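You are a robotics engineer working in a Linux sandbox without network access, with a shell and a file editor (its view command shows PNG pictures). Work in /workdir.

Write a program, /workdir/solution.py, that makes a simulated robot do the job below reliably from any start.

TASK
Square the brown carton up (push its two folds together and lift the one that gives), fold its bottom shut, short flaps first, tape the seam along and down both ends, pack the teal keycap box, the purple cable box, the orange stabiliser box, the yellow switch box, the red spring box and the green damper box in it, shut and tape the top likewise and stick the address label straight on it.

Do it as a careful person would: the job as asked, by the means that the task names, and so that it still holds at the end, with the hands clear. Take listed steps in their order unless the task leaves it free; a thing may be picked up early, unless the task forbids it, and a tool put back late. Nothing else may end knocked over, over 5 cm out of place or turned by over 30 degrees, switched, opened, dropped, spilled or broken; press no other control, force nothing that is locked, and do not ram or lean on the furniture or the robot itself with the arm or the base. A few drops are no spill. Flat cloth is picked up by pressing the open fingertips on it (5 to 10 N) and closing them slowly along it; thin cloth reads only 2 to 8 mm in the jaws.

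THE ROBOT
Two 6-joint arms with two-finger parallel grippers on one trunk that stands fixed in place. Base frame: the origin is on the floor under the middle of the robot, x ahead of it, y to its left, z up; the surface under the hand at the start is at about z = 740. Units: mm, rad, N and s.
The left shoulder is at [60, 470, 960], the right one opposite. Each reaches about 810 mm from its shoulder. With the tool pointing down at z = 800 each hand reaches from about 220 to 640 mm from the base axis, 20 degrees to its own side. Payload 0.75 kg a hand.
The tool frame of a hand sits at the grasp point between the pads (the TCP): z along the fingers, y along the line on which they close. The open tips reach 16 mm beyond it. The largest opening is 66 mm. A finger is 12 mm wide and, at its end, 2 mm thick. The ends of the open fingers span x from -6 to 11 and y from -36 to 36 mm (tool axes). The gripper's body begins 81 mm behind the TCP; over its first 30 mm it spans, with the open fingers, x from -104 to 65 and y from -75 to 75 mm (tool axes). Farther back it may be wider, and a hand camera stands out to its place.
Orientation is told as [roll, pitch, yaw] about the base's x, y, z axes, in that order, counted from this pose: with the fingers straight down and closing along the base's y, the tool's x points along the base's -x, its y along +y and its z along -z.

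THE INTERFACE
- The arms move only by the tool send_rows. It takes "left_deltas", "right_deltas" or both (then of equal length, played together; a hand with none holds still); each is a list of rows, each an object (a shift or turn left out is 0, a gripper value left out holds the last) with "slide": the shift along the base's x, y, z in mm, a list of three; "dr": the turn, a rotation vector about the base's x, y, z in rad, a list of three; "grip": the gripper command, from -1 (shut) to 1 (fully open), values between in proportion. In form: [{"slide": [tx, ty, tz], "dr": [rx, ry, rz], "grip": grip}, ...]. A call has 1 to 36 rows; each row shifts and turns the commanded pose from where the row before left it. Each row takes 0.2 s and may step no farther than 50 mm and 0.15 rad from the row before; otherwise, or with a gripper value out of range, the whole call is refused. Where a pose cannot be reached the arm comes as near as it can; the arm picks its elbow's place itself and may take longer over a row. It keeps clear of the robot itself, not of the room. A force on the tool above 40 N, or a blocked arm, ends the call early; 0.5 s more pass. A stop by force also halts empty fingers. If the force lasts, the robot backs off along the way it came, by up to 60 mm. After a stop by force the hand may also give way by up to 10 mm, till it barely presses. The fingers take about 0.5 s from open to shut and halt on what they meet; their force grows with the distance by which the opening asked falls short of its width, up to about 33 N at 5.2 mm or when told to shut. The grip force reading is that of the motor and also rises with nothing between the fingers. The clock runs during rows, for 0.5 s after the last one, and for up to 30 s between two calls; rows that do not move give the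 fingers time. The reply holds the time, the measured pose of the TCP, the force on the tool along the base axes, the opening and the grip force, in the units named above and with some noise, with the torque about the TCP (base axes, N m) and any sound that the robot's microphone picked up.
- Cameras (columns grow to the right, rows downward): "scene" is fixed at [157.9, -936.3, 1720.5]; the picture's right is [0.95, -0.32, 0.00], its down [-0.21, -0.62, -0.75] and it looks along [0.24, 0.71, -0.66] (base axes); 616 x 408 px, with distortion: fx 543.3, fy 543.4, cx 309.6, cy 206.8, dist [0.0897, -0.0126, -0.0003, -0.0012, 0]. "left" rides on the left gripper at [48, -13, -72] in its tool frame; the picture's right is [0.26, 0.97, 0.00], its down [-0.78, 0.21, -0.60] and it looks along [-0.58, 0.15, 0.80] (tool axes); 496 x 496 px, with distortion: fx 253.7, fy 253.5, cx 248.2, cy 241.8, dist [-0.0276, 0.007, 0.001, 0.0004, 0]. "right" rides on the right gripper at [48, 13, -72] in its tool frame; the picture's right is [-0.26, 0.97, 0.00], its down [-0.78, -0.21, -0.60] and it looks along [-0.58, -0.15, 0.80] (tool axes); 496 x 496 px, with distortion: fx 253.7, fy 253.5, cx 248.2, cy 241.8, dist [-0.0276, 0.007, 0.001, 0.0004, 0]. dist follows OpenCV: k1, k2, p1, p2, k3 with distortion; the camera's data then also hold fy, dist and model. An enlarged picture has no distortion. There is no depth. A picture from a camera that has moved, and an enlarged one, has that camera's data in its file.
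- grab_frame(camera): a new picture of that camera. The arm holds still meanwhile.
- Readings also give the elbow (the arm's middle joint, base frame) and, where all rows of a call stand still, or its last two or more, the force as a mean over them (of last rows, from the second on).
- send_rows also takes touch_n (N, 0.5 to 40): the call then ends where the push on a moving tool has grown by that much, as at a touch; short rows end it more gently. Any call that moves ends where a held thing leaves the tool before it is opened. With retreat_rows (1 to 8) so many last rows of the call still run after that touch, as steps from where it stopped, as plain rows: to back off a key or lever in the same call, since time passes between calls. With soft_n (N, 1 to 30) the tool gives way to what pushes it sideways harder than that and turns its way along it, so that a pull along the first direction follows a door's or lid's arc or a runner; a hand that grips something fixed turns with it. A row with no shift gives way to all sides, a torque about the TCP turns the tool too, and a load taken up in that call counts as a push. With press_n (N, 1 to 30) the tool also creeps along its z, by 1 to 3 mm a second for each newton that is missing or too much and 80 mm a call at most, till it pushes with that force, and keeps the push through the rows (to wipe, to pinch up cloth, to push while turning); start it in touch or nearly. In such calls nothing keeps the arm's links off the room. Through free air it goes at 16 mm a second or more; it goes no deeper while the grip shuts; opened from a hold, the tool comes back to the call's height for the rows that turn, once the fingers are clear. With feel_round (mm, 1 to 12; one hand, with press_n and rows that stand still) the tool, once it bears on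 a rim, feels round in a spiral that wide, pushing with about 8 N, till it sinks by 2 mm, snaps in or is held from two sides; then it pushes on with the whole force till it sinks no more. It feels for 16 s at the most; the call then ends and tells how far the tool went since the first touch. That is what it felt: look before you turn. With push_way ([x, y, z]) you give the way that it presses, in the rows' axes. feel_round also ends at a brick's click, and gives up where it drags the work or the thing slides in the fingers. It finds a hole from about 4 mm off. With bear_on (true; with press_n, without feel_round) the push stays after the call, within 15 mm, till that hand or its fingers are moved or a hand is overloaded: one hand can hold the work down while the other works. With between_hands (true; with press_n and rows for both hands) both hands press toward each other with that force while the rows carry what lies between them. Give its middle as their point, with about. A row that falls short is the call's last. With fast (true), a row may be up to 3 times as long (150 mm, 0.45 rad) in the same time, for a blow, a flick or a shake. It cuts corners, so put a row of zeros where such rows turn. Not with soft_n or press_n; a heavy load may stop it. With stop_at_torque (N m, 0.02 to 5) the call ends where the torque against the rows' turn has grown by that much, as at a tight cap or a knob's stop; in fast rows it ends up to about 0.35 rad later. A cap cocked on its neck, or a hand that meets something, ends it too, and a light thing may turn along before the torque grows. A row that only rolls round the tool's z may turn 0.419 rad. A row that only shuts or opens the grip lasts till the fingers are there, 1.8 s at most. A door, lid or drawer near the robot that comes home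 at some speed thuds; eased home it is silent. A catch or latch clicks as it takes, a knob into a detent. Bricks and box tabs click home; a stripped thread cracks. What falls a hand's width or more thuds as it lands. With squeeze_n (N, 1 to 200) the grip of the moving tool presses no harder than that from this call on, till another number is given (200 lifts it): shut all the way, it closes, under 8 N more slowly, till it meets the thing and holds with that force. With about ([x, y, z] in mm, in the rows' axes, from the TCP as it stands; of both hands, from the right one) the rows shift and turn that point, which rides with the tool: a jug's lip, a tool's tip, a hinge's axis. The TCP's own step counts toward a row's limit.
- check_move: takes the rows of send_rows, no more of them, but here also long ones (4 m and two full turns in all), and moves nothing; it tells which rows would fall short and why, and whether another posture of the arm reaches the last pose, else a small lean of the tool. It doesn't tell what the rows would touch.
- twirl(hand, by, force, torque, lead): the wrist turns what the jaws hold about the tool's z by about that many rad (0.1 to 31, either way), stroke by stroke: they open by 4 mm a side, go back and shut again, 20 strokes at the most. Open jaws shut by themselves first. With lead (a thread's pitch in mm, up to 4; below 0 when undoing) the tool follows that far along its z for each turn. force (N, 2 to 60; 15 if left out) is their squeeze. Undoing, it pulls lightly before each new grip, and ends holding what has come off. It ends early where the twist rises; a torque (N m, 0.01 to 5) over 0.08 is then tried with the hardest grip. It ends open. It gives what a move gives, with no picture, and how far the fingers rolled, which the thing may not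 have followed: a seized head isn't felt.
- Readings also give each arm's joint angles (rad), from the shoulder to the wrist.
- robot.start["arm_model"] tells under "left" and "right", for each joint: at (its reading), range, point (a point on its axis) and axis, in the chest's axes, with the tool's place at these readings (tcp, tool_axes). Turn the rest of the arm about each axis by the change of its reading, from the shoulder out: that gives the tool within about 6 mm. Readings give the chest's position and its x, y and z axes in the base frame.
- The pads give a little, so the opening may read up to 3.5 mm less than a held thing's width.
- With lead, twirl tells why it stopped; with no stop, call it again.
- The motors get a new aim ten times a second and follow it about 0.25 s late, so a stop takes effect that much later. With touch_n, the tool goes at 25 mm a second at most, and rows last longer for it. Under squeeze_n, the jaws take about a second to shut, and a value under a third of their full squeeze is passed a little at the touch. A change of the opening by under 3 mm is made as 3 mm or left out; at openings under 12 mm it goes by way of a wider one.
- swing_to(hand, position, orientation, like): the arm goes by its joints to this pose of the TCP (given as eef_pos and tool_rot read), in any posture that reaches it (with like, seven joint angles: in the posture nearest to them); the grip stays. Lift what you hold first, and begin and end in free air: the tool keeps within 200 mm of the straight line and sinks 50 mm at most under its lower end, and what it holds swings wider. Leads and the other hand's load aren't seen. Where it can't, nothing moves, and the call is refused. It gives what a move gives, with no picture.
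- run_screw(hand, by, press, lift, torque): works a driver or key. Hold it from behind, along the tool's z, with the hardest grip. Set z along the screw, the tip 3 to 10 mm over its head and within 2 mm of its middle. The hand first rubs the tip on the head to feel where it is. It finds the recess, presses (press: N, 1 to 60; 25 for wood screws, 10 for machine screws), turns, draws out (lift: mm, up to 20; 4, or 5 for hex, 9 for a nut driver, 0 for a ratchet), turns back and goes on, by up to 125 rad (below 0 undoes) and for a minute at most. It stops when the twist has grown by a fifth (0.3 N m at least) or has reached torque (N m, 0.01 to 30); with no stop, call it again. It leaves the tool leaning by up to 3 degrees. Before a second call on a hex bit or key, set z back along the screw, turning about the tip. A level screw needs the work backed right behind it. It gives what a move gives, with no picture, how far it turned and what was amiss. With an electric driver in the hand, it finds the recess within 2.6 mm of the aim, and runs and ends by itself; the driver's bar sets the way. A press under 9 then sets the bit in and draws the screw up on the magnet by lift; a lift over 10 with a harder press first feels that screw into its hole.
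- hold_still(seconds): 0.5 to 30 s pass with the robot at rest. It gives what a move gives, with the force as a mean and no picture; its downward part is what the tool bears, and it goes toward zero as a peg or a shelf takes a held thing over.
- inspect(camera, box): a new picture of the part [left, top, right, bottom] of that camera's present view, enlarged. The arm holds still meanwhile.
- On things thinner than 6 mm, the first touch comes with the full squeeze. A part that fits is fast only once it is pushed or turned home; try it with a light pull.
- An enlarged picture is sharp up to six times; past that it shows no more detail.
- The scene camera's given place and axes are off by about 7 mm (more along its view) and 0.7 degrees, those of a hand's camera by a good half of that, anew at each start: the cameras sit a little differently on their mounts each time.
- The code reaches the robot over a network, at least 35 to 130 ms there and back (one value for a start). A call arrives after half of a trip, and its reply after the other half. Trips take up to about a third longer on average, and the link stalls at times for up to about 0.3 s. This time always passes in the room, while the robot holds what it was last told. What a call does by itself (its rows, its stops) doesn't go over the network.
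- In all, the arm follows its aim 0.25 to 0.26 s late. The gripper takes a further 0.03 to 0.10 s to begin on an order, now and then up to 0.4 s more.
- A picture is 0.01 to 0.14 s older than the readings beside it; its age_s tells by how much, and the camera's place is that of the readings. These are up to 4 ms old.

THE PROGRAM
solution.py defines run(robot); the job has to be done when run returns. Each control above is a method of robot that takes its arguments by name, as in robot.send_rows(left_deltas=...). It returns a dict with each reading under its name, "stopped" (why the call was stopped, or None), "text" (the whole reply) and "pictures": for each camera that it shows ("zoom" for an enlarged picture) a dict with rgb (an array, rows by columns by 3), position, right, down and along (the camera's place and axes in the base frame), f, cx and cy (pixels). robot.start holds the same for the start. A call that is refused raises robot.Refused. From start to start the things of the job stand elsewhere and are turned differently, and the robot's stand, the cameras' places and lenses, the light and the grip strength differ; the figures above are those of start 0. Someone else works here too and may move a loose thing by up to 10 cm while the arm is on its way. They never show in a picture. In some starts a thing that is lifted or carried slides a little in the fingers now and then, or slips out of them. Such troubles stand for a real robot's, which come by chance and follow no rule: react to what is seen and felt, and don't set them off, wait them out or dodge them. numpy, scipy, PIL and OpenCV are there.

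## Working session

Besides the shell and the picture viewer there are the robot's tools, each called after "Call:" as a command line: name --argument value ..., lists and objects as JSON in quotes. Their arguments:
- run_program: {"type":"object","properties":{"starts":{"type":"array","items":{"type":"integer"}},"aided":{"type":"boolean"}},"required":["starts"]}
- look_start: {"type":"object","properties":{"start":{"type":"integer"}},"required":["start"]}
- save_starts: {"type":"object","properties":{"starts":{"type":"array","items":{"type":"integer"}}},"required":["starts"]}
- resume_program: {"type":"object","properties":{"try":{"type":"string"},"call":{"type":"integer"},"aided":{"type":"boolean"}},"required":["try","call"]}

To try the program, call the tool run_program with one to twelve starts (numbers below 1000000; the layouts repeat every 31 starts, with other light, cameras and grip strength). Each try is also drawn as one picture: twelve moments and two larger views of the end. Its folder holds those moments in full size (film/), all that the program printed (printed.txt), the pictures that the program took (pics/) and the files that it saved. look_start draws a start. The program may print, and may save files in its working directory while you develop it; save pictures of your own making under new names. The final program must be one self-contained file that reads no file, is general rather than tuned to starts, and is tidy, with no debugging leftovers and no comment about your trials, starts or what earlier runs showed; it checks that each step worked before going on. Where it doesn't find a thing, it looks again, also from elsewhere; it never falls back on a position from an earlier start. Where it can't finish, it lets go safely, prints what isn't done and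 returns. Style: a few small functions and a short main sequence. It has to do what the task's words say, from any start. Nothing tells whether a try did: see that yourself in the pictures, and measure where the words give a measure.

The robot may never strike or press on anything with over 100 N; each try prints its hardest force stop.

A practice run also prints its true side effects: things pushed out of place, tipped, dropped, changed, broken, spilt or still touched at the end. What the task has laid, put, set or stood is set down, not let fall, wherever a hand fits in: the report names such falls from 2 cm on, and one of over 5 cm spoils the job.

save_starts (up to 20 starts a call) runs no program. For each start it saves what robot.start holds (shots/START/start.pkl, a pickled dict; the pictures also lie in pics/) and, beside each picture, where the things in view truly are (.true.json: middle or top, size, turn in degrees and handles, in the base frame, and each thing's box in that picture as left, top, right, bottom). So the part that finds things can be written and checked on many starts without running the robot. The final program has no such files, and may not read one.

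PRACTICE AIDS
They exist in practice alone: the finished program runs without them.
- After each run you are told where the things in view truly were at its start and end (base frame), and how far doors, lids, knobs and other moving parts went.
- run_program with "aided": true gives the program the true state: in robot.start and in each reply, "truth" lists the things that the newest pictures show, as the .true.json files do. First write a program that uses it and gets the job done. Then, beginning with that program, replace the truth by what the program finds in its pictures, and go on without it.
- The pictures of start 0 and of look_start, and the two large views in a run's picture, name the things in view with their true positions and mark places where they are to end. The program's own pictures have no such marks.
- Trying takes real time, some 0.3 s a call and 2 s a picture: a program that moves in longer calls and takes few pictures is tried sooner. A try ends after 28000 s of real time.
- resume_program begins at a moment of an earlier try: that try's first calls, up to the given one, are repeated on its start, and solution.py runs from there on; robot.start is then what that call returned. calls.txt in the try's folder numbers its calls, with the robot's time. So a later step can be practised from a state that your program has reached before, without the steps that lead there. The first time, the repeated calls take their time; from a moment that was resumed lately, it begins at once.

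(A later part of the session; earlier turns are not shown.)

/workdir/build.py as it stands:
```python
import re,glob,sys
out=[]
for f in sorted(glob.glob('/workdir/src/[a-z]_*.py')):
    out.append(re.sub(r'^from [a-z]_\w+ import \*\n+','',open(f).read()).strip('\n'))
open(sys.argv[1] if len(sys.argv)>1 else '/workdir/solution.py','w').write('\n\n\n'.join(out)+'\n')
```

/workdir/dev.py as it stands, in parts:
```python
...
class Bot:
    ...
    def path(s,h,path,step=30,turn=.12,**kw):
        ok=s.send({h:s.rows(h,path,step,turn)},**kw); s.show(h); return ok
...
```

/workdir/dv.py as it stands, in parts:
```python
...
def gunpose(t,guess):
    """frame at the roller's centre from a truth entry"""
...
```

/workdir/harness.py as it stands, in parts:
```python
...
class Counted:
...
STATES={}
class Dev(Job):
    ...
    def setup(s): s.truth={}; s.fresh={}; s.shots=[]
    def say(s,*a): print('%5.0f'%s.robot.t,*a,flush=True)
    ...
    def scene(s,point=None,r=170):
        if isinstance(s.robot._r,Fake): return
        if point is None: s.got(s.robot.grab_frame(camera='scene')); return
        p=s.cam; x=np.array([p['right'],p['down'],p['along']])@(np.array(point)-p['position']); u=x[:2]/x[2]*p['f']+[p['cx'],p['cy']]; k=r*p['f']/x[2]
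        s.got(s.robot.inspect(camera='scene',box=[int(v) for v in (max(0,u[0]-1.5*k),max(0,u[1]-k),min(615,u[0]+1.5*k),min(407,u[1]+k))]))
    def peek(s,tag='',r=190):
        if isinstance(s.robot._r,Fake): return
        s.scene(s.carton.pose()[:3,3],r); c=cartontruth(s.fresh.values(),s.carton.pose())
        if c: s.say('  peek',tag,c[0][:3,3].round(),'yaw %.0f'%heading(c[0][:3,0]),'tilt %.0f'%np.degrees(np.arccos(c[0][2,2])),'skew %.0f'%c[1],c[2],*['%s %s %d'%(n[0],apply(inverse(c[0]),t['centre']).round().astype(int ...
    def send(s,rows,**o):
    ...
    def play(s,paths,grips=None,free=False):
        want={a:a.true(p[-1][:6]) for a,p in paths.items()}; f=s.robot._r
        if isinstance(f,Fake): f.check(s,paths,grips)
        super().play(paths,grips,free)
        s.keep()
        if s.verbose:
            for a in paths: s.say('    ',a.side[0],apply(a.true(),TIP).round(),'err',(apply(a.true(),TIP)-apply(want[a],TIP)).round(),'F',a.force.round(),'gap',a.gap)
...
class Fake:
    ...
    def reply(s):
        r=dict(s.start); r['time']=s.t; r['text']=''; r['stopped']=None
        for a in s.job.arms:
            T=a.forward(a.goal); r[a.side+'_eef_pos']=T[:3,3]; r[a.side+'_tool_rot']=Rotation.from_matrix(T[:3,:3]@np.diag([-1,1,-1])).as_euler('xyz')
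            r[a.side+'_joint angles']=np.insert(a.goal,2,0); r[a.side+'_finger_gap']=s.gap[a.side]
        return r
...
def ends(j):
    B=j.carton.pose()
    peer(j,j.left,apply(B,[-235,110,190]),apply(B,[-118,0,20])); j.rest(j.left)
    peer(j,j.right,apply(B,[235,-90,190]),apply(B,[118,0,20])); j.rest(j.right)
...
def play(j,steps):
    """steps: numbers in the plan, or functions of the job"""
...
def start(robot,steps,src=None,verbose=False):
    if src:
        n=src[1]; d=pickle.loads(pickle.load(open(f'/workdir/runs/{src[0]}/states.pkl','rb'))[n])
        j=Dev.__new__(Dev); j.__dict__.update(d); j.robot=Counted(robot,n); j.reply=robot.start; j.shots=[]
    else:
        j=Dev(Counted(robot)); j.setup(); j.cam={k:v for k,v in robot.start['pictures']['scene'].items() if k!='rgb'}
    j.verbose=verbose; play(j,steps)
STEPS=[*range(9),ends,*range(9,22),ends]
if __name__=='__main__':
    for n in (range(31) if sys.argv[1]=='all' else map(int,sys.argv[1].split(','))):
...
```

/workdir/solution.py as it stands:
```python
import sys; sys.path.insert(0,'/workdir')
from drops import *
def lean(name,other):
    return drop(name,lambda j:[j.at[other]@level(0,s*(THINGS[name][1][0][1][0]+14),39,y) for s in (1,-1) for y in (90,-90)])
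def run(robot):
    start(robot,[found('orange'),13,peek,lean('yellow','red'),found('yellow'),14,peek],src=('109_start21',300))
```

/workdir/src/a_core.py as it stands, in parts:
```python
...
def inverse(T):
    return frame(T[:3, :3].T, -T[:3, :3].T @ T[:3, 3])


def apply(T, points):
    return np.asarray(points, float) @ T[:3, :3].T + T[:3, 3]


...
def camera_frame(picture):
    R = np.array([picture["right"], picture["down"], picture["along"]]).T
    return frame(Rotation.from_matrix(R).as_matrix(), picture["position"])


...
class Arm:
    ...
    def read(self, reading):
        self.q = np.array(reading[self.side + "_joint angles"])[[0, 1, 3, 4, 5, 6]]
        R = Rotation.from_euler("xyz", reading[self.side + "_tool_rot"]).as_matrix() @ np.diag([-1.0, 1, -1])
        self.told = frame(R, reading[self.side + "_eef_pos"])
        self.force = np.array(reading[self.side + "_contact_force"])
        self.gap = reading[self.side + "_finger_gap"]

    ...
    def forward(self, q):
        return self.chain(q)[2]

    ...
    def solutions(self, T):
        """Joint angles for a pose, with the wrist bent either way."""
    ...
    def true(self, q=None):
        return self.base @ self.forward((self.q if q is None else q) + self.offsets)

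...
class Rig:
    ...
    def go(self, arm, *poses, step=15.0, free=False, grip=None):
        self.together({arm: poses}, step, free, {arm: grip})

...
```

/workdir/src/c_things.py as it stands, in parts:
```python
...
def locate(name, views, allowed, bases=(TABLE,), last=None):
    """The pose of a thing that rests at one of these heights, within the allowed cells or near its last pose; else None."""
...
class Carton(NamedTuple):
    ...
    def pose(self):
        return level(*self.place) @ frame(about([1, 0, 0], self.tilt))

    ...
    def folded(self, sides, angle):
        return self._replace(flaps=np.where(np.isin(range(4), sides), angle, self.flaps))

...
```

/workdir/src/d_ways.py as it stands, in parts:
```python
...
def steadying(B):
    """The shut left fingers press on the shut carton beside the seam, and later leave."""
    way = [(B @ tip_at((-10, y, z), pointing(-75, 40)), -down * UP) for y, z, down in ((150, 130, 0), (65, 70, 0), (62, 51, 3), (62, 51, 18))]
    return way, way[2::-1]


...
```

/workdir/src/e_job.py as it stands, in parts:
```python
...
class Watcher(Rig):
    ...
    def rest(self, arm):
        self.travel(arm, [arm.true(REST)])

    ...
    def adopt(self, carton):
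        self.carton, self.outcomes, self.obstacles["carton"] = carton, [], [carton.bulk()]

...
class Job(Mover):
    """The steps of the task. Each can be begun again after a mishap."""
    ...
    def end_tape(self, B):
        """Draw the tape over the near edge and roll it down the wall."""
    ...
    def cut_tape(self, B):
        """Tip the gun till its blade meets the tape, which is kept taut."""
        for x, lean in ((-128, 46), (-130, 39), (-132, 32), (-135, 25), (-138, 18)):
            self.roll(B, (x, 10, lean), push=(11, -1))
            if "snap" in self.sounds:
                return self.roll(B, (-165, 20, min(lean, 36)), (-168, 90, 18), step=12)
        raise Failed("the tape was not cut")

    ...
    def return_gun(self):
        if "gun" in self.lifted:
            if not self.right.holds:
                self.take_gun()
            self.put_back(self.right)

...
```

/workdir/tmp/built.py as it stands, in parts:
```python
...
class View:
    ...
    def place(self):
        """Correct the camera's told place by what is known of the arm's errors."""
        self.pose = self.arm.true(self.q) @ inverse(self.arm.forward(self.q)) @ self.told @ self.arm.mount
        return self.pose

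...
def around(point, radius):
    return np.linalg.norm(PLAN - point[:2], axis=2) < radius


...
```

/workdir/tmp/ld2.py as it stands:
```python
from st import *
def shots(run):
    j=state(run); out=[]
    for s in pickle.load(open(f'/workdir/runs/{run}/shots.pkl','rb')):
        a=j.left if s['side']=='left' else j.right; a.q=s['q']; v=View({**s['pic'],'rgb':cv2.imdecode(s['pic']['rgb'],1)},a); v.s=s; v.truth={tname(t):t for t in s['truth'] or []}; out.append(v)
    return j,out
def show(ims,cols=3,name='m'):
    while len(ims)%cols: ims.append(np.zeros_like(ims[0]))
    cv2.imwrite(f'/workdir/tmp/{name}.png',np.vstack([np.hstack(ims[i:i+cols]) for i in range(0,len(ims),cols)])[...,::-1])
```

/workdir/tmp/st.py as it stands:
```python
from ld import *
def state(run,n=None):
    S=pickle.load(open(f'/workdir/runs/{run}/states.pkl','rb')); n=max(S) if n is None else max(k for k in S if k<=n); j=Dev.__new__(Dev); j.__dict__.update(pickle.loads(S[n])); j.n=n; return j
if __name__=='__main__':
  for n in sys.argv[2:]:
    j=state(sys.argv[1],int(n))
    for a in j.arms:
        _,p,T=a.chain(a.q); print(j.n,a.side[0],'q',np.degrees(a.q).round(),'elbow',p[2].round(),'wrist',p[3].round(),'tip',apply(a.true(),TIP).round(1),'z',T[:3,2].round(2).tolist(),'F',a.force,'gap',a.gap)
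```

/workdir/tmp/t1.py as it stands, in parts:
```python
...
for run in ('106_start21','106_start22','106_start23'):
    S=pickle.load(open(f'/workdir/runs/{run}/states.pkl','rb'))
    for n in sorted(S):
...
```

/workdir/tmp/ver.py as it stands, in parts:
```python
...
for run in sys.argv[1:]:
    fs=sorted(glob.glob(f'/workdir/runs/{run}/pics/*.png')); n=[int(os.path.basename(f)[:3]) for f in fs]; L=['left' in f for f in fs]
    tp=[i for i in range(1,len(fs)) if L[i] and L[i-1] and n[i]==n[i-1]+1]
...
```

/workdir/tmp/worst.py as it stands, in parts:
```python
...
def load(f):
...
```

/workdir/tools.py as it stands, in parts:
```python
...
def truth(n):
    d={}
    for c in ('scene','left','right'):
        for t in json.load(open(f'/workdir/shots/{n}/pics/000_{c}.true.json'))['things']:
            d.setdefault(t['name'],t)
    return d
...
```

View /workdir/tmp/m.png

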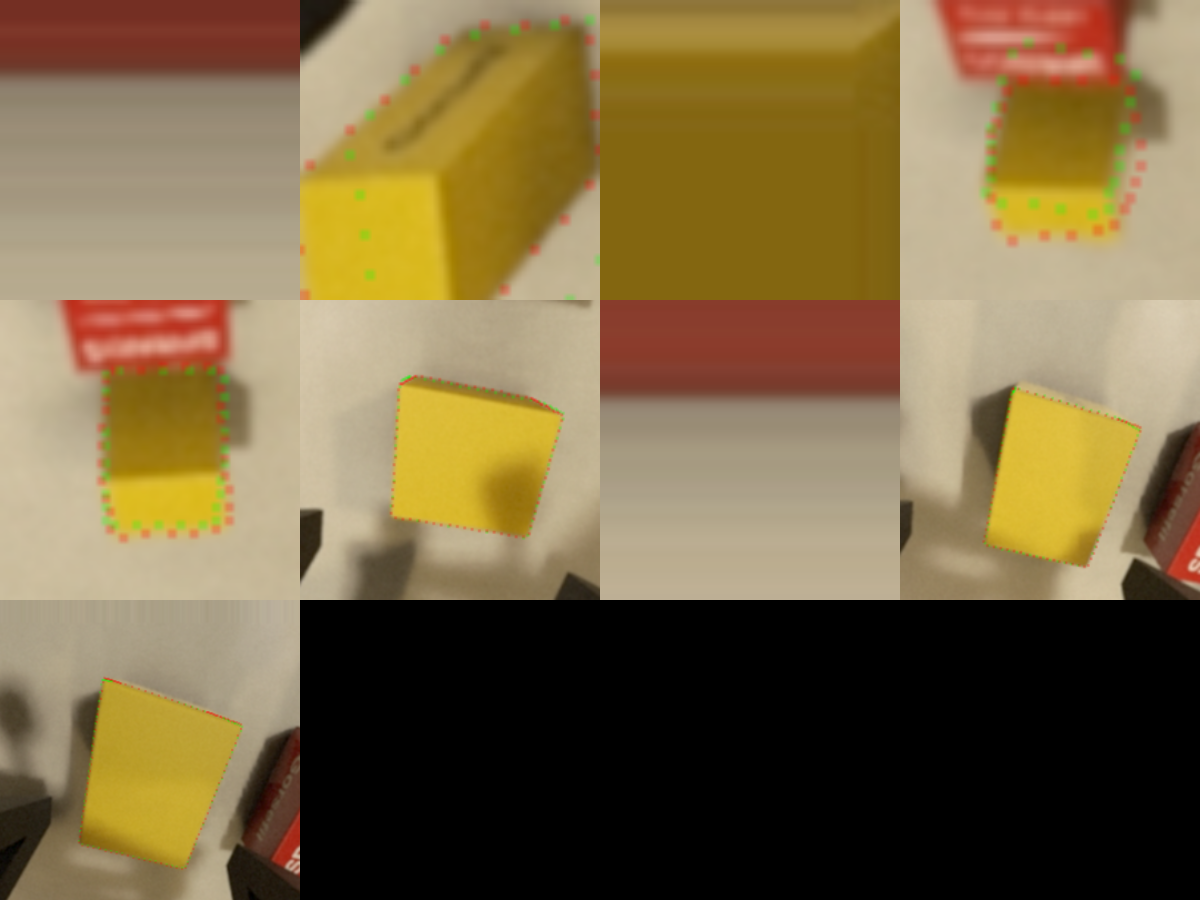

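```bash
cd /workdir/tmp && cat > t5.py <<'E'
from ld2 import *
old=c_things.locate_tumbled; log=[]
def lt(*a): r=old(*a); log.append(r[1]); return r
c_things.locate_tumbled=lt
of=c_things.fit; sh=[]
def f(*a):
    r=of(*a)
    if len(a[3])==4: sh.append(r[1:])
    return r
c_things.fit=f
for run in sys.argv[1:]:
    j,V=shots(run); out=[]
    for v in V[14:]:
        for name in BOXES:
            t=v.truth.get(name); P=v.s['at'].get(name)
            if t is None or P is None or t['centre'][2]>772 or np.linalg.norm(P[:3,3]-t['centre'])>15: continue
            x=apply(inverse(v.arm.true(v.q)),P[:3,3])
            if not(30<x[2]<85 and abs(x[1])<12 and abs(x[0])<45): continue
            log.clear(); sh.clear(); T=locate(name,[v],around(P[:3,3],130),[P[2,3]-18],P); s=max(sh,key=lambda r:r[0]*r[1])[0]
            out.append('%s%d'%(name[0],100*s)+('/%d'%(100*log[0]) if log else '')+(' NONE' if T is None else ' TILT%d'%np.degrees(np.arccos(T[2,2])) if T[2,2]<.99999 else ''))
    print(run,*out,flush=True)
E
(python3 t5.py 106_start21 106_start22 106_start23 106_start24 101_start10 > a.txt 2>&1 & python3 t5.py 101_start13 101_start14 101_start7 101_start9 $(cd ../runs; ls -d 098* 099* 100* | while read r; do test -f $r/states.pkl -a -f $r/shots.pkl && echo $r; done | head -6) > b.txt 2>&1; wait); cat a.txt b.txt | cut -c1-400
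```

```text
106_start21 t100 t98 o87 o96 t89 t100 p87 p91 o100 o98 y100 y100 r100 r100 g100 g100
106_start22 t76 t76 r89 r95 t100 t100 p95 p94 p93 p91 o92 o98 y100 y98 r86 r99 g100 g100
106_start23 p65/56 p65/66 t94 t96 t100 t98 p87 p83 o85 o98 o100 o100 y90 y91 r92 r100 r83 r99 g97 g100
106_start24 o100 o100 r100 r100 t91 t97 t100 t98 p70 p69/69 p100 p97 o92 o95 y100 y100 r81 r86 g100 g100
101_start10 p97 p100 g96 g99 t100 t97 p98 p90 o73 o83 o85 o92 y93 y92 r100 r99 g90 g96
101_start13 t74 t76 t97 t94 p100 p100 o84 o88 y96 y98 r100 r100 g100 g100
101_start14 t86 t87 r78 r84 p96 p97 g100 g100 o88 o98 t89 t92 p88 p89 o90 o93 y88 y85 r84 r100 g94 g98
101_start7 t100 t98 p98 p97 t93 t98 p100 p96 o100 o100 o93 o96 y100 y99 r100 r100 g100 g100
101_start9 y68/70 y95 t89 t86 p85 p92 o94 o100 o97 o97 o91 o97 y78 y91 r74 r78 r92 r100 g100 g100
098_start2 y100 y100 t86 t88 t85 t81 p97 p100 p80 p80 o99 o100 o99 o97 y74 y83 r100 r100
098_start3 t98 t96 y98 y99 r92 r98 p81 p90 o100 o100 t95 t87 p100 p93 o100 o100 y79 y84 r77 r96 g98 g100 g84 g85
098_start4 p80 p81 t98 t99 t100 t96 p88 p86 o74 o79 o100 o100 y100 y100 r100 r100 g100 g100
098_start6 y100 y100 p100 p94 r91 r100 g72 g76 t69/70 t76 p74 p88 o80 o89 y77 y88 r87 r100 g93 g100
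098_start7 t100 t99 p98 p100 t92 t96 p100 p100 o97 o100 o93 o97 y100 y99 r100 r100 g100 g100
099_start4
```

```bash
cd /workdir && python3 build.py && python3 -m pyflakes solution.py 2>/dev/null | head; python3 -c "import ast;ast.parse(open('solution.py').read())"; wc -l solution.py; awk 'length>150' solution.py | cut -c1-80; (python3 harness.py 18,30 | grep -E "^---|ishap|GAVE|CRASH|END"); cp solution.py old/built_112.py; cp -r src old/src_112
```

```text
1652 solution.py
    places = [(x, y, base + middle, yaw) for base in bases for x, y, yaw in [bes
                ways = [way for way in map(lowering, either_way(spot)) if self.c
--- start 18
 1013 END
--- start 30
  967 END
```

Call:
run_program --starts '[337,316,328,330]'

```text
start 337: the program ran to its end; ended at 906 s after 376 calls; force stops 7, the hardest at 53 N; side effects: post gun is still touched; post carton back top is still touched; picture: runs/112_start337/film.png
truly, at the start (base frame, mm): brown carton middle [467.0, 133.0, 742.0], turned -82.0 degrees; teal keycap box middle [456.0, 323.0, 758.0], turned -104.0 degrees; brown carton inside top [425.0, 127.0, 823.0], turned -82.0 degrees; purple cable box middle [501.0, 482.0, 758.0], turned -109.0 degrees; orange stabiliser box middle [617.0, 473.0, 758.0], turned 70.0 degrees; yellow switch box middle [407.0, 524.0, 758.0], turned 102.0 degrees; red spring box middle [666.0, 342.0, 758.0], turned 72.0 degrees; green damper box middle [576.0, 333.0, 758.0], turned -73.0 degrees; address label middle [672.0, -391.0, 815.0], turned -74.0 degrees; brown carton back bottom flap middle [401.0, -38.0, 751.0], turned to 0.0 degrees (shut 90.0, open 0.0); brown carton front bottom flap middle [379.0, 121.0, 742.0], turned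 to 0.0 degrees (shut 90.0, open 0.0); brown carton left bottom flap middle [378.0, 156.0, 748.0], turned to 0.0 degrees (shut 90.0, open 0.0); brown carton right bottom flap middle [410.0, -72.0, 745.0], turned to -0.0 degrees (shut 90.0, open 0.0); brown carton back wall middle [489.0, -25.0, 751.0], turned to 178.0 degrees (shut 90.0, open 0.0); brown carton left wall middle [462.0, 168.0, 748.0], turned to 2.0 degrees (shut 90.0, open 0.0); brown carton right wall middle [494.0, -60.0, 745.0], turned to 2.0 degrees (shut 90.0, open 0.0)
truly, at the end (base frame, mm): brown carton middle [432.0, -317.0, 790.0], turned -151.0 degrees; brown carton inside top [393.0, -246.0, 748.0], turned -151.0 degrees; red spring box middle [447.0, -262.0, 801.0], turned 24.0 degrees; address label middle [672.0, -391.0, 815.0], turned -74.0 degrees; blue tape gun middle [579.0, -226.0, 864.0], turned -6.0 degrees; brown carton left top flap middle [457.0, -212.0, 834.0], turned to 90.0 degrees (shut 90.0, open 0.0); brown carton front top flap middle [413.0, -282.0, 843.0], turned to 82.4 degrees (shut 90.0, open 0.0); brown carton back top flap middle [367.0, -213.0, 838.0], turned to 90.3 degrees (shut 90.0, open 0.0); brown carton back wall middle [347.0, -178.0, 790.0], turned to 92.4 degrees (shut 90.0, open 0.0); brown carton right top flap middle [322.0, -283.0, 834.0], turned to 90.1 degrees (shut 90.0, open 0.0); label feeder middle [697.0, -383.0, 777.0], turned -74.0 degrees; brown carton right wall middle [288.0, -304.0, 790.0], turned to 87.6 degrees (shut 90.0, open 0.0); carton leaflet middle [847.0, -12.0, 873.0], turned -91.0 degrees
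truly, parts that move: brown carton back bottom flap turns from 90 (shut) to 0 (open) degrees: 0 at the start, -2.3 to 90.3 on the way, 90.1 at the end; brown carton front bottom flap turns from 90 (shut) to 0 (open) degrees: 0 at the start, 0 to 90.3 on the way, 90 at the end; brown carton left bottom flap turns from 90 (shut) to 0 (open) degrees: 0 at the start, 0 to 148.6 on the way, 89.7 at the end; brown carton right bottom flap turns from 90 (shut) to 0 (open) degrees: -0 at the start, -0 to 149.7 on the way, 89.7 at the end; brown carton back wall turns from 90 (shut) to 0 (open) degrees: 178 at the start, 45 to 178 on the way, 92.4 at the end; brown carton left wall turns from 90 (shut) to 0 (open) degrees: 2 at the start, 2 to 97.3 on the way, 87.6 at the end; brown carton right wall turns from 90 (shut) to 0 (open) degrees: 2 at the start, 2 to 135 on the way, 87.6 at the end; brown carton left top flap turns from 90 (shut) to 0 (open) degrees: 0 at the start, -2.3 to 99.9 on the way, 90 at the end
Mishap: the tape does not take on the near wall
Mishap: stopped in row 4 (right hand): the force on the tool passed its limit at 43 N (the readings are from after the stop)
Mishap: stopped in row 4 (right hand): the force on the tool passed its limit at 47 N (the readings are from after the stop)
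Mishap: stopped in row 4 (right hand): the force on the tool passed its limit at 43 N (the readings are from after the stop)
Mishap: stopped in row 3 (right hand): the force on the tool passed its limit at 53 N (the readings are from after the stop)
Mishap: stopped in row 4 (right hand): the force on the tool passed its limit at 49 N (the readings are from after the stop)
Mishap: stopped in row 4 (right hand): the force on the tool passed its limit at 51 N (the readings are from after the stop)
Not done: tape the top, put the tape gun back, stick the label on, smooth it down

start 316: the program ran to its end; ended at 1034 s after 408 calls; force stops 0; side effects: none; picture: runs/112_start316/film.png
truly, at the start (base frame, mm): brown carton middle [337.0, 52.0, 742.0], turned -87.0 degrees; teal keycap box middle [314.0, 396.0, 758.0], turned 144.0 degrees; brown carton inside top [295.0, 50.0, 823.0], turned -87.0 degrees; purple cable box middle [383.0, 276.0, 758.0], turned -16.0 degrees; orange stabiliser box middle [531.0, 407.0, 758.0], turned 33.0 degrees; yellow switch box middle [425.0, 363.0, 758.0], turned 40.0 degrees; red spring box middle [499.0, 273.0, 758.0], turned 85.0 degrees; green damper box middle [516.0, 75.0, 758.0], turned -108.0 degrees; address label middle [472.0, -472.0, 815.0], turned -86.0 degrees; brown carton back bottom flap middle [255.0, -112.0, 751.0], turned to 0.0 degrees (shut 90.0, open 0.0); brown carton back wall middle [344.0, -107.0, 751.0], turned to 178.0 degrees (shut 90.0, open 0.0); brown carton front bottom flap middle [248.0, 48.0, 742.0], turned to 0.0 degrees (shut 90.0, open 0.0); brown carton left bottom flap middle [250.0, 83.0, 748.0], turned to 0.0 degrees (shut 90.0, open 0.0); brown carton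 left wall middle [335.0, 87.0, 748.0], turned to 2.0 degrees (shut 90.0, open 0.0); brown carton back top flap middle [433.0, -103.0, 751.0], turned to 0.0 degrees (shut 90.0, open 0.0); brown carton front top flap middle [425.0, 56.0, 742.0], turned to 0.0 degrees (shut 90.0, open 0.0)
truly, at the end (base frame, mm): brown carton middle [345.0, -41.0, 790.0], turned 157.0 degrees; address label middle [383.0, -11.0, 840.0], turned -114.0 degrees; label feeder middle [498.0, -470.0, 777.0], turned -86.0 degrees; blue tape gun middle [428.0, -321.0, 769.0], turned 6.0 degrees
truly, parts that move: brown carton back bottom flap turns from 90 (shut) to 0 (open) degrees: 0 at the start, -2 to 90.3 on the way, 90 at the end; brown carton back wall turns from 90 (shut) to 0 (open) degrees: 178 at the start, 45 to 178 on the way, 92.4 at the end; brown carton front bottom flap turns from 90 (shut) to 0 (open) degrees: 0 at the start, 0 to 90.3 on the way, 90 at the end; brown carton left bottom flap turns from 90 (shut) to 0 (open) degrees: 0 at the start, 0 to 148.8 on the way, 89.7 at the end; brown carton left wall turns from 90 (shut) to 0 (open) degrees: 2 at the start, 2 to 96.4 on the way, 87.6 at the end; brown carton back top flap turns from 90 (shut) to 0 (open) degrees: 0 at the start, -95.6 to 90.3 on the way, 90.1 at the end; brown carton front top flap turns from 90 (shut) to 0 (open) degrees: 0 at the start, -93.5 to 90.3 on the way, 90.2 at the end; brown carton left top flap turns from 90 (shut) to 0 (open) degrees: 0 at the start, -0.8 to 100 on the way, 89.9 at the end
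Mishap: the red thing has been moved
The carton is packed, taped and labelled.

start 328: the program ran to its end; ended at 1073 s after 430 calls; force stops 0; side effects: none; picture: runs/112_start328/film.png
truly, at the start (base frame, mm): brown carton middle [426.0, -24.0, 742.0], turned -101.0 degrees; teal keycap box middle [305.0, 229.0, 758.0], turned -162.0 degrees; brown carton inside top [384.0, -16.0, 823.0], turned -101.0 degrees; purple cable box middle [423.0, 200.0, 758.0], turned -157.0 degrees; orange stabiliser box middle [627.0, -111.0, 758.0], turned -27.0 degrees; yellow switch box middle [634.0, 213.0, 758.0], turned 19.0 degrees; red spring box middle [605.0, 334.0, 758.0], turned 84.0 degrees; green damper box middle [538.0, 241.0, 758.0], turned 18.0 degrees; address label middle [485.0, -563.0, 815.0], turned -89.0 degrees; brown carton back bottom flap middle [308.0, -164.0, 751.0], turned to 0.0 degrees (shut 90.0, open 0.0); brown carton back wall middle [395.0, -181.0, 751.0], turned to 178.0 degrees (shut 90.0, open 0.0); brown carton front bottom flap middle [339.0, -7.0, 742.0], turned to 0.0 degrees (shut 90.0, open 0.0); brown carton left bottom flap middle [349.0, 26.0, 748.0], turned to 0.0 degrees (shut 90.0, open 0.0); brown carton left wall middle [433.0, 10.0, 748.0], turned to 2.0 degrees (shut 90.0, open 0.0); brown carton back top flap middle [482.0, -198.0, 751.0], turned to 0.0 degrees (shut 90.0, open 0.0); brown carton front top flap middle [513.0, -42.0, 742.0], turned to 0.0 degrees (shut 90.0, open 0.0)
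truly, at the end (base frame, mm): brown carton middle [335.0, -47.0, 790.0], turned 157.0 degrees; address label middle [375.0, -18.0, 840.0], turned -113.0 degrees; blue tape gun middle [452.0, -391.0, 769.0], turned -5.0 degrees; label feeder middle [511.0, -563.0, 777.0], turned -89.0 degrees
truly, parts that move: brown carton back bottom flap turns from 90 (shut) to 0 (open) degrees: 0 at the start, -2 to 90.3 on the way, 90 at the end; brown carton back wall turns from 90 (shut) to 0 (open) degrees: 178 at the start, 45 to 178 on the way, 92.4 at the end; brown carton front bottom flap turns from 90 (shut) to 0 (open) degrees: 0 at the start, 0 to 90.3 on the way, 90 at the end; brown carton left bottom flap turns from 90 (shut) to 0 (open) degrees: 0 at the start, 0 to 149.2 on the way, 89.7 at the end; brown carton left wall turns from 90 (shut) to 0 (open) degrees: 2 at the start, 2 to 95.5 on the way, 87.6 at the end; brown carton back top flap turns from 90 (shut) to 0 (open) degrees: 0 at the start, -96.3 to 90.3 on the way, 90.1 at the end; brown carton front top flap turns from 90 (shut) to 0 (open) degrees: 0 at the start, -99.1 to 90.3 on the way, 90.2 at the end; brown carton left top flap turns from 90 (shut) to 0 (open) degrees: 0 at the start, -0.1 to 99.9 on the way, 89.9 at the end
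The carton is packed, taped and labelled.

start 330: the program ran to its end; ended at 1026 s after 405 calls; force stops 0; side effects: none; picture: runs/112_start330/film.png
truly, at the start (base frame, mm): brown carton middle [449.0, 211.0, 742.0], turned -97.0 degrees; teal keycap box middle [322.0, 424.0, 758.0], turned 151.0 degrees; brown carton inside top [408.0, 216.0, 823.0], turned -97.0 degrees; purple cable box middle [452.0, 508.0, 758.0], turned 168.0 degrees; orange stabiliser box middle [681.0, 502.0, 758.0], turned -174.0 degrees; yellow switch box middle [452.0, 590.0, 758.0], turned -33.0 degrees; red spring box middle [658.0, 410.0, 758.0], turned -45.0 degrees; green damper box middle [441.0, 397.0, 758.0], turned 152.0 degrees; address label middle [607.0, -336.0, 815.0], turned -73.0 degrees; brown carton back bottom flap middle [341.0, 63.0, 751.0], turned to 0.0 degrees (shut 90.0, open 0.0); brown carton back wall middle [429.0, 52.0, 751.0], turned to 178.0 degrees (shut 90.0, open 0.0); brown carton front bottom flap middle [361.0, 222.0, 742.0], turned to 0.0 degrees (shut 90.0, open 0.0); brown carton back top flap middle [518.0, 41.0, 751.0], turned to 0.0 degrees (shut 90.0, open 0.0); blue tape gun middle [469.0, -170.0, 769.0], turned 9.0 degrees; brown carton left bottom flap middle [370.0, 256.0, 748.0], turned to 0.0 degrees (shut 90.0, open 0.0); brown carton left wall middle [454.0, 246.0, 748.0], turned to 2.0 degrees (shut 90.0, open 0.0)
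truly, at the end (base frame, mm): brown carton middle [346.0, -52.0, 790.0], turned 158.0 degrees; address label middle [384.0, -20.0, 840.0], turned -112.0 degrees
truly, parts that move: brown carton back bottom flap turns from 90 (shut) to 0 (open) degrees: 0 at the start, -2.2 to 90.3 on the way, 90 at the end; brown carton back wall turns from 90 (shut) to 0 (open) degrees: 178 at the start, 45 to 178 on the way, 92.4 at the end; brown carton front bottom flap turns from 90 (shut) to 0 (open) degrees: 0 at the start, -1 to 90.3 on the way, 90 at the end; brown carton back top flap turns from 90 (shut) to 0 (open) degrees: 0 at the start, -98.3 to 90.3 on the way, 90.1 at the end; brown carton left bottom flap turns from 90 (shut) to 0 (open) degrees: 0 at the start, 0 to 149.2 on the way, 89.7 at the end; brown carton left wall turns from 90 (shut) to 0 (open) degrees: 2 at the start, 2 to 97 on the way, 87.6 at the end; brown carton left top flap turns from 90 (shut) to 0 (open) degrees: 0 at the start, 0 to 100 on the way, 89.9 at the end; brown carton right bottom flap turns from 90 (shut) to 0 (open) degrees: -0 at the start, -0 to 149.1 on the way, 89.8 at the end
Mishap: the teal thing has been moved
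The carton is packed, taped and labelled.
```

View /workdir/runs/112_start337/film.png

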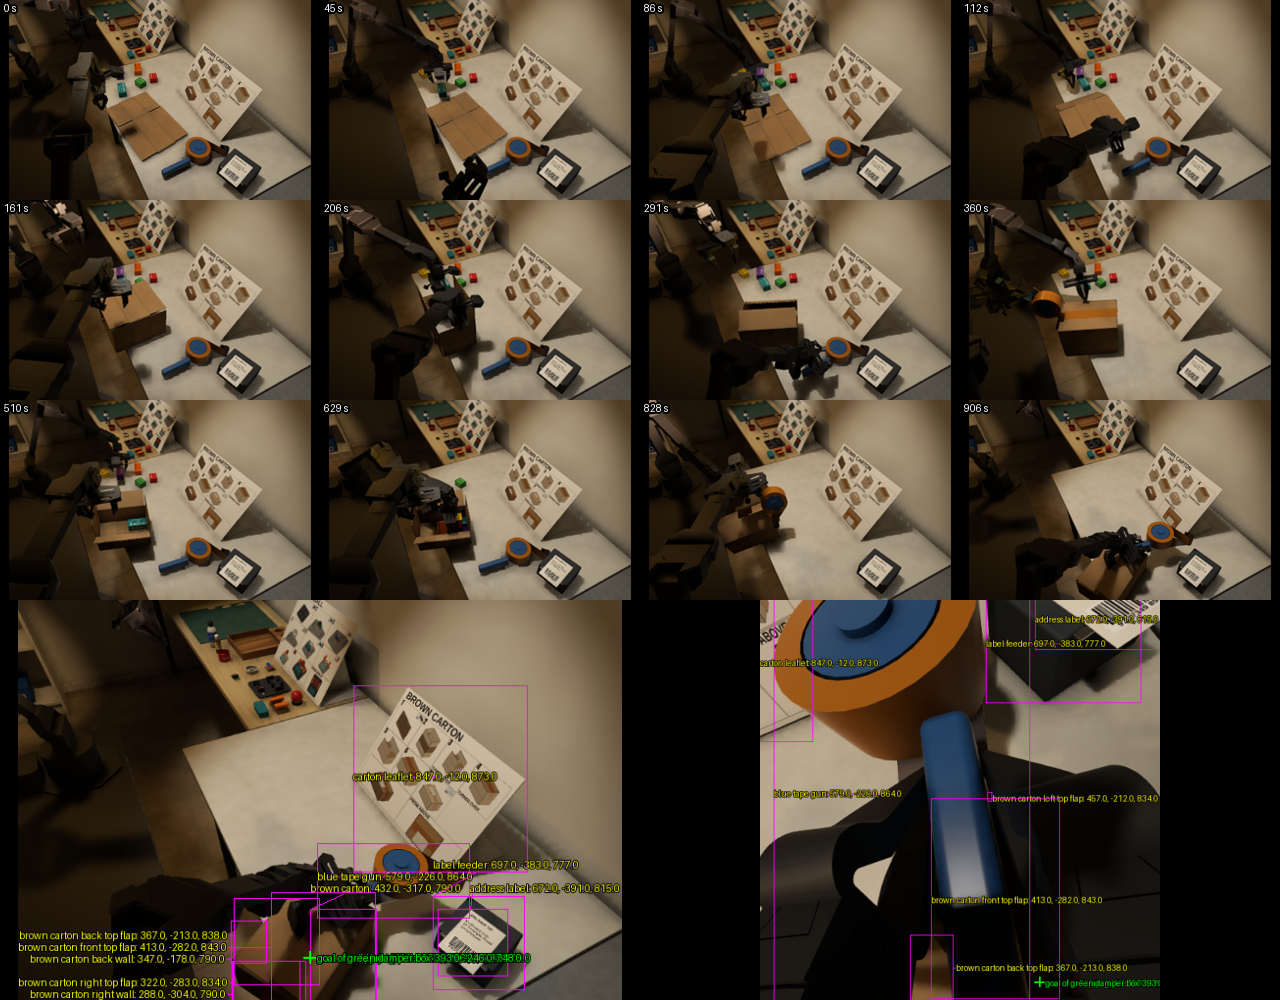

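```bash
cd /workdir; sed -n 335,376p runs/112_start337/calls.txt | tr '\n' ';'; ls runs/112_start337/pics | grep png | tail -8; sed -n 128,165p runs/112_start337/calls.txt | tr '\n' ';'
```

```text
335 834.9 s send_rows;336 838.9 s send_rows;337 845.4 s send_rows;338 847.8 s send_rows;339 849.7 s send_rows;340 852.3 s send_rows;341 854.0 s send_rows;342 856.6 s send_rows;343 858.3 s send_rows;344 861.1 s send_rows;345 863.8 s send_rows;346 866.6 s send_rows;347 871.5 s send_rows;348 876.2 s send_rows;349 876.2 s grab_frame;350 877.5 s send_rows;351 878.6 s send_rows;352 880.0 s send_rows;353 880.0 s grab_frame;354 881.4 s send_rows;355 884.1 s send_rows;356 885.3 s send_rows;357 887.0 s send_rows;358 887.1 s grab_frame;359 888.4 s send_rows;360 889.5 s send_rows;361 890.7 s send_rows;362 890.7 s grab_frame;363 892.0 s send_rows;364 894.7 s send_rows;365 895.9 s send_rows;366 897.8 s send_rows;367 897.9 s grab_frame;368 899.2 s send_rows;369 900.3 s send_rows;370 901.5 s send_rows;371 901.5 s grab_frame;372 902.9 s send_rows;373 904.0 s send_rows;374 905.2 s send_rows;375 905.2 s grab_frame;376 906.4 s send_rows;377_right.png
399_right.png
403_right.png
408_right.png
412_right.png
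417_right.png
421_right.png
425_right.png
128 309.6 s send_rows;129 315.0 s send_rows;130 315.1 s grab_frame;131 318.7 s send_rows;132 322.9 s send_rows;133 326.6 s send_rows;134 330.6 s send_rows;135 334.7 s send_rows;136 340.7 s send_rows;137 344.8 s send_rows;138 351.3 s send_rows;139 353.7 s send_rows;140 355.6 s send_rows;141 358.2 s send_rows;142 359.9 s send_rows;143 363.3 s send_rows;144 366.4 s send_rows;145 372.6 s send_rows;146 372.6 s grab_frame;147 372.8 s grab_frame;148 377.8 s send_rows;149 384.9 s send_rows;150 384.9 s grab_frame;151 386.9 s send_rows;152 388.7 s send_rows;153 390.5 s send_rows;154 392.6 s send_rows;155 397.6 s send_rows;156 403.2 s send_rows;157 409.7 s send_rows;158 417.5 s send_rows;159 422.5 s send_rows;160 426.2 s send_rows;161 432.6 s send_rows;162 432.6 s grab_frame;163 438.8 s send_rows;164 438.8 s grab_frame;165 447.0 s send_rows;
```

```bash
cd /workdir && cat runs/112_start337/pics/377_right.json; ls runs/112_start337/pics | head -8; cat > replay.py <<'E'
"""development only: rebuild the job's states of a built-file run from its pictures"""
from harness import *
import harness,json,tools
class Stop(Exception): pass
class Re(Fake):
    def __init__(s,run):
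        super().__init__(int(run.split('start')[1])%31); d=f'/workdir/runs/{run}/'
        s.pics=[f for f in sorted(glob.glob(d+'pics/*.png')) if not os.path.basename(f).startswith('000')]
        L=[l.split() for l in open(d+'calls.txt') if l[0].isdigit()]; s.grabs=[int(l[0]) for l in L if l[-1]=='grab_frame']; s.times={int(l[0]):float(l[1]) for l in L}; s.k=0
        assert len(s.grabs)==len(s.pics),(len(s.grabs),len(s.pics))
    def pic(s,k):
        p=json.load(open(s.pics[k][:-3]+'json')); p['rgb']=cv2.imread(s.pics[k])[...,::-1].copy(); return p,'left' if 'left' in s.pics[k][-10:] else 'right'
    def reply(s):
        r=super().reply(); r['time']=s.times.get(s.job.robot.n,0)
        for k in range(s.k,min(s.k+2,len(s.pics))):
            p,side=s.pic(k); a=getattr(s.job,side); T=camera_frame(p)@inverse(a.eye)
            if np.linalg.norm(T[:3,3]-a.forward(a.goal)[:3,3])<14:
                Q=a.solutions(T)
                for q in Q: q[[3,5]]+=2*np.pi*np.round((a.goal-q)[[3,5]]/(2*np.pi))
                if not Q: continue
                q=min(Q,key=lambda q:np.abs(q-a.goal).sum())
                if np.abs(q-a.goal).max()>.25: continue
                r[side+'_eef_pos']=T[:3,3]; r[side+'_tool_rot']=Rotation.from_matrix(T[:3,:3]@np.diag([-1,1,-1])).as_euler('xyz'); r[side+'_joint angles']=np.insert(q,2,0); s.exact[side]=(k,q)
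        return r
    exact={}
    def grab_frame(s,camera):
        if s.k>=len(s.pics): raise Stop
        p,side=s.pic(s.k); a=getattr(s.job,camera); T=camera_frame(p)@inverse(a.eye)
        if side!=camera or np.linalg.norm(T[:3,3]-a.forward(a.goal)[:3,3])>25: print('out of step at',s.pics[s.k],camera,T[:3,3].round(),a.forward(a.goal)[:3,3].round()); raise Stop
        Q=a.solutions(T)
        for q in Q: q[[3,5]]+=2*np.pi*np.round((a.goal-q)[[3,5]]/(2*np.pi))
        a.q=min(Q,key=lambda q:np.abs(q-a.goal).sum())
        r=s.reply(); r['pictures']={side:p}; s.job.robot.n=s.grabs[s.k]; s.k+=1; return r
    def check(s,*a): pass
class D(Dev):
    def see_carton(s,*arms):
        c=Job.see_carton(s,*arms); s.say('  carton',s.robot.n,c.place.round(),'skew %.0f'%c.skew,c.flaps.round()); return c
    def keep(s): STATES[s.robot.n]=pickle.dumps({k:v for k,v in s.__dict__.items() if k not in('robot','reply','shots')})
if __name__=='__main__':
    run=sys.argv[1]; f=Re(run); j=D(Counted(f)); j.setup(); f.job=j; j.cam={k:v for k,v in f.start['pictures']['scene'].items() if k!='rgb'}
    os.chdir('/workdir/runs/'+run); play(j,range(22)); pickle.dump(STATES,open('states.pkl','wb'))
E
time python3 replay.py 112_start337 2>&1 | tail -45
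```

```text
{"position": [400.8, -78.1, 1078.5], "right": [-0.7962, 0.4949, -0.3482], "down": [-0.2099, 0.3139, 0.9259], "along": [0.5675, 0.8103, -0.146], "f": 253.7, "cx": 248.2, "cy": 241.8, "fy": 253.5, "dist": [-0.0276, 0.007, 0.001, 0.0004, 0], "model": "radial", "age_s": 0.031}000_left.json
000_left.png
000_right.json
000_right.png
000_scene.json
000_scene.png
002_left.json
002_left.png
   23 == 0 look round done at call 21
   23 == 1 choose the places done at call 21
   64 == 2 make room done at call 35
   82   carton 42 [408. 151. 827. -89.] skew 2 [-0.  0. -0.  0.]
   91   feel right 3.0
  119   carton 54 [409. 162. 825. -89.] skew 33 [-0.  0. -0.  0.]
  163   carton 70 [416.  55. 825. -89.] skew 91 [-0.  0.  0.  0.]
  163 == 3 square the carton up done at call 70
  188   carton 82 [387.  20. 867. -90.] skew 88 [-2. -0. -4. -0.]
  188 == 4 stand it on its top done at call 82
  222   carton 91 [389.  22. 868. -90.] skew 88 [-3. 92. -2. 92.]
  222 == 5 fold the short flaps done at call 91
  247   carton 104 [383. -20. 870. -22.] skew 87 [ 1. 92. -1. 92.]
  281   carton 114 [384. -22. 870. -23.] skew 88 [55. 92. 53. 92.]
  281 == 6 fold the long flaps done at call 114
  300   carton 125 [383. -22. 871. -23.] skew 89 [51. 92. 51. 92.]
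  373   carton 146 [385. -26. 870. -22.] skew 90 [90. 92. 90. 92.]
  378 == 7 tape the bottom done at call 148
  393   gun put aside [0. 0.] -10
  393 == 8 put the tape gun back done at call 154
  439   carton 164 [364.  24. 791. -20.] skew 92 [ 0.  1.  1. -1.]
  439 == 9 turn the carton over done at call 164
  474   carton 174 [363.  24. 793. -19.] skew 92 [-56.   1. -56.  -0.]
  474 == 10 open it wide done at call 174
  489   carton 184 [364.  25. 791. -19.] skew 92 [-56.   0. -50.  -1.]
  503 == 11 pack the teal box done at call 190
  517   carton 200 [365.  28. 790. -19.] skew 92 [-55.  -1. -47.  -1.]
  532 == 12 pack the purple box done at call 206
  546   carton 216 [365.  28. 789. -19.] skew 92 [-56.  -1. -48.  -1.]
  560 == 13 pack the orange box done at call 222
  574   carton 232 [365.  28. 789. -19.] skew 92 [-55.  -1. -47.  -1.]
  587 == 14 pack the yellow box done at call 238
  621   carton 262 [365.  28. 789. -19.] skew 92 [-55.  -3. -47.  -1.]
  635 == 15 pack the red box done at call 268
  650   carton 278 [365.  28. 789. -19.] skew 92 [-55.  -3. -47.  -1.]
  662 == 16 pack the green box done at call 284
  668   carton 288 [365.  28. 790. -19.] skew 92 [-56.  -2. -53.  -1.]
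  747   carton 305 [364.  25. 791. -34.] skew 93 [50. 92. 52. 92.]
  747 == 17 shut the top done at call 305
  778   carton 313 [363.  25. 791. -21.] skew 92 [50. 92. 53. 92.]
  795   carton 324 [363.  26. 792. -21.] skew 92 [50. 92. 54. 92.]
out of step at /workdir/runs/112_start337/pics/399_right.png left [ 529. -247.  876.] [ 333.  200. 1040.]
  861 CRASH Stop() grab_frame:29 < g:19 < view:39 < look:34 < see_carton:120 < see_carton:37
real	0m42.274s
user	0m42.806s
sys	0m0.543s
```

```bash
cd /workdir && cat > solution.py <<'E'
import sys; sys.path.insert(0,'/workdir')
from harness import *
def near(j):
    j.rolls=True; B=j.carton.pose(); import dv
    for a in j.arms:
        q=a.q.copy(); a.read(j.reply); j.say(a.side,'dq',np.degrees(a.q-q).round(1),'F',a.force,'gap',a.gap)
    j.say(j.reply['text'][:200]); j.peek('start')
    R=j.right; G=R.true()@inverse(R.hold); j.scene(apply(B,[-105,0,30]),70); Gt=dv.gunpose(j.fresh['gun'],G[:3,:3])
    j.say('read',apply(inverse(B)@G,ROLLER[:3,3]).round(),'true',apply(inverse(B),Gt[:3,3]).round(),round(-np.degrees(np.arcsin(B[:3,0]@Gt[:3,0]))))
    with suppress(Failed): j.end_tape(B)
    j.peek('end')
    with suppress(Failed): j.cut_tape(B)
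    j.peek('cut')
    way,back=steadying(B); j.go(j.left,*back,free=True); j.adopt(j.carton.folded(LONG,90)); j.rest(j.left); j.return_gun(); ends(j)
def run(robot):
    start(robot,[near],src=('112_start337',337))
E
python3 -c "
import pickle;print(sorted(pickle.load(open('runs/112_start337/states.pkl','rb')))[-16:])"
```

```text
[328, 330, 331, 332, 333, 334, 335, 336, 337, 338, 339, 340, 341, 342, 343, 344]
```

Call:
resume_program --try "112_start337" --call 337 --aided true

```text
start 337: the program ran to its end; ended at 912 s after 43 calls; force stops 0; side effects: post carton right is still touched; picture: runs/113_start337/film.png
truly, at the start (base frame, mm): brown carton middle [467.0, 133.0, 742.0], turned -82.0 degrees; teal keycap box middle [456.0, 323.0, 758.0], turned -104.0 degrees; brown carton inside top [425.0, 127.0, 823.0], turned -82.0 degrees; purple cable box middle [501.0, 482.0, 758.0], turned -109.0 degrees; orange stabiliser box middle [617.0, 473.0, 758.0], turned 70.0 degrees; yellow switch box middle [407.0, 524.0, 758.0], turned 102.0 degrees; red spring box middle [666.0, 342.0, 758.0], turned 72.0 degrees; green damper box middle [576.0, 333.0, 758.0], turned -73.0 degrees; address label middle [672.0, -391.0, 815.0], turned -74.0 degrees; brown carton back bottom flap middle [401.0, -38.0, 751.0], turned to 0.0 degrees (shut 90.0, open 0.0); brown carton front bottom flap middle [379.0, 121.0, 742.0], turned to 0.0 degrees (shut 90.0, open 0.0); brown carton left bottom flap middle [378.0, 156.0, 748.0], turned to 0.0 degrees (shut 90.0, open 0.0); brown carton right bottom flap middle [410.0, -72.0, 745.0], turned to -0.0 degrees (shut 90.0, open 0.0); brown carton back wall middle [489.0, -25.0, 751.0], turned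 to 178.0 degrees (shut 90.0, open 0.0); brown carton left wall middle [462.0, 168.0, 748.0], turned to 2.0 degrees (shut 90.0, open 0.0); brown carton right wall middle [494.0, -60.0, 745.0], turned to 2.0 degrees (shut 90.0, open 0.0)
truly, at the end (base frame, mm): brown carton middle [277.0, -18.0, 787.0], turned 150.0 degrees; teal keycap box middle [379.0, 56.0, 767.0], turned 152.0 degrees; purple cable box middle [348.0, -4.0, 766.0], turned 149.0 degrees; orange stabiliser box middle [304.0, 60.0, 760.0], turned 62.0 degrees; yellow switch box middle [362.0, 60.0, 802.0], turned -30.0 degrees; red spring box middle [332.0, -2.0, 801.0], turned -34.0 degrees; green damper box middle [294.0, 63.0, 795.0], turned -130.0 degrees; address label middle [672.0, -391.0, 815.0], turned -74.0 degrees; brown carton back top flap middle [334.0, 99.0, 863.0], turned to 51.7 degrees (shut 90.0, open 0.0)
truly, parts that move: brown carton back bottom flap turns from 90 (shut) to 0 (open) degrees: 0 at the start, -2.3 to 90.3 on the way, 90.1 at the end; brown carton front bottom flap turns from 90 (shut) to 0 (open) degrees: 0 at the start, 0 to 90.3 on the way, 90 at the end; brown carton left bottom flap turns from 90 (shut) to 0 (open) degrees: 0 at the start, 0 to 148.6 on the way, 89.7 at the end; brown carton right bottom flap turns from 90 (shut) to 0 (open) degrees: -0 at the start, -0 to 149.7 on the way, 89.7 at the end; brown carton back wall turns from 90 (shut) to 0 (open) degrees: 178 at the start, 45 to 178 on the way, 92.4 at the end; brown carton left wall turns from 90 (shut) to 0 (open) degrees: 2 at the start, 2 to 97.3 on the way, 87.6 at the end; brown carton right wall turns from 90 (shut) to 0 (open) degrees: 2 at the start, 2 to 135 on the way,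 87.6 at the end; brown carton left top flap turns from 90 (shut) to 0 (open) degrees: 0 at the start, -2.3 to 99.9 on the way, 88.5 at the end
  845 left dq [ 0.6 -0.3 -0.   0.1 -0.1 -0. ] F [ 0.1 -0.4 19.8] gap 0.0
  845 right dq [-0.5  0.1  0.6  0.6 -0.3 -0.3] F [ 4.6 -9.   0.6] gap 22.1
  845 time: 845.4
left_eef_pos: [374.0, 96.9, 855.8]
left_tool_rot: [0.065, -0.866, -1.744]
left_contact_force: [0.1, -0.4, 19.8]
left_torque: [-0.15, 0.04, -0.08]
left_finger_gap: 0.0
left_gripper_force: 2
  845   peek start [316.  60. 790.] yaw -30 tilt 0 skew 88 bb90 bt90 lt90 rt90 t [ 51  32 -25] 2 p [ 54 -35 -25] -1 o [-17  -2 -29] 2 y [35 29 11] 0 r [ 40 -40  11] -4 g [-25  -4   7] -9
  845 read [-102.   -4.   56.] true [-90.  -2.  60.] -49
  848 341 (-130, 60, 52) read [-125.    1.   62.] true [-115.    1.   66.] -57 22.1 
  850 343 (-135, 36, 54) read [-122.   10.   60.] true [-112.   14.   66.] -61 22.1 
  853 345 (-128, 12, 53) read [-92.  16.  54.] true [-83.  22.  59.] -63 22.1 
  854 347 (-135, 36, 54) read [-123.    8.   61.] true [-114.   14.   66.] -60 22.1 
  857 349 (-128, 12, 53) read [-86.  15.  54.] true [-77.  20.  58.] -63 22.1 
  859 351 (-135, 36, 54) read [-123.    8.   61.] true [-114.   14.   66.] -60 22.1 
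  862 353 (-128, 12, 53) read [-81.  14.  54.] true [-72.  19.  59.] -64 22.1 
  862   peek end [316.  60. 790.] yaw -30 tilt 0 skew 87 bb90 bt90 ft42 lt90 t [ 50  32 -25] 2 p [ 53 -35 -25] 0 o [-17  -2 -29] 2 y [34 29 11] 0 r [ 40 -40  11] -4 g [-26  -4   7] -9
  864 356 (-128, 10, 46) read [-85.  10.  51.] true [-71.  16.  59.] -58 22.4 
  866 358 (-130, 10, 39) read [-87.  10.  50.] true [-71.  15.  58.] -51 22.7 
  867 360 (-132, 10, 32) read [-87.  12.  53.] true [-69.  15.  58.] -44 22.7 
  869 362 (-135, 10, 25) read [-87.  13.  55.] true [-67.  14.  59.] -38 23.0 
  871 364 (-138, 10, 18) read [-86.  14.  56.] true [-66.  13.  58.] -31 23.0 
  871   peek cut [316.  60. 790.] yaw -30 tilt 0 skew 88 bb90 bt90 ft38 lt90 t [ 51  32 -25] 2 p [ 53 -35 -25] 0 o [-17  -3 -29] 2 y [34 29 11] 0 r [ 40 -40  11] -4 g [-25  -4   7] -9
  893   gun put aside [0. 0.] -10
  896 peered at call 375
  903 peered at call 378
  912 END
```

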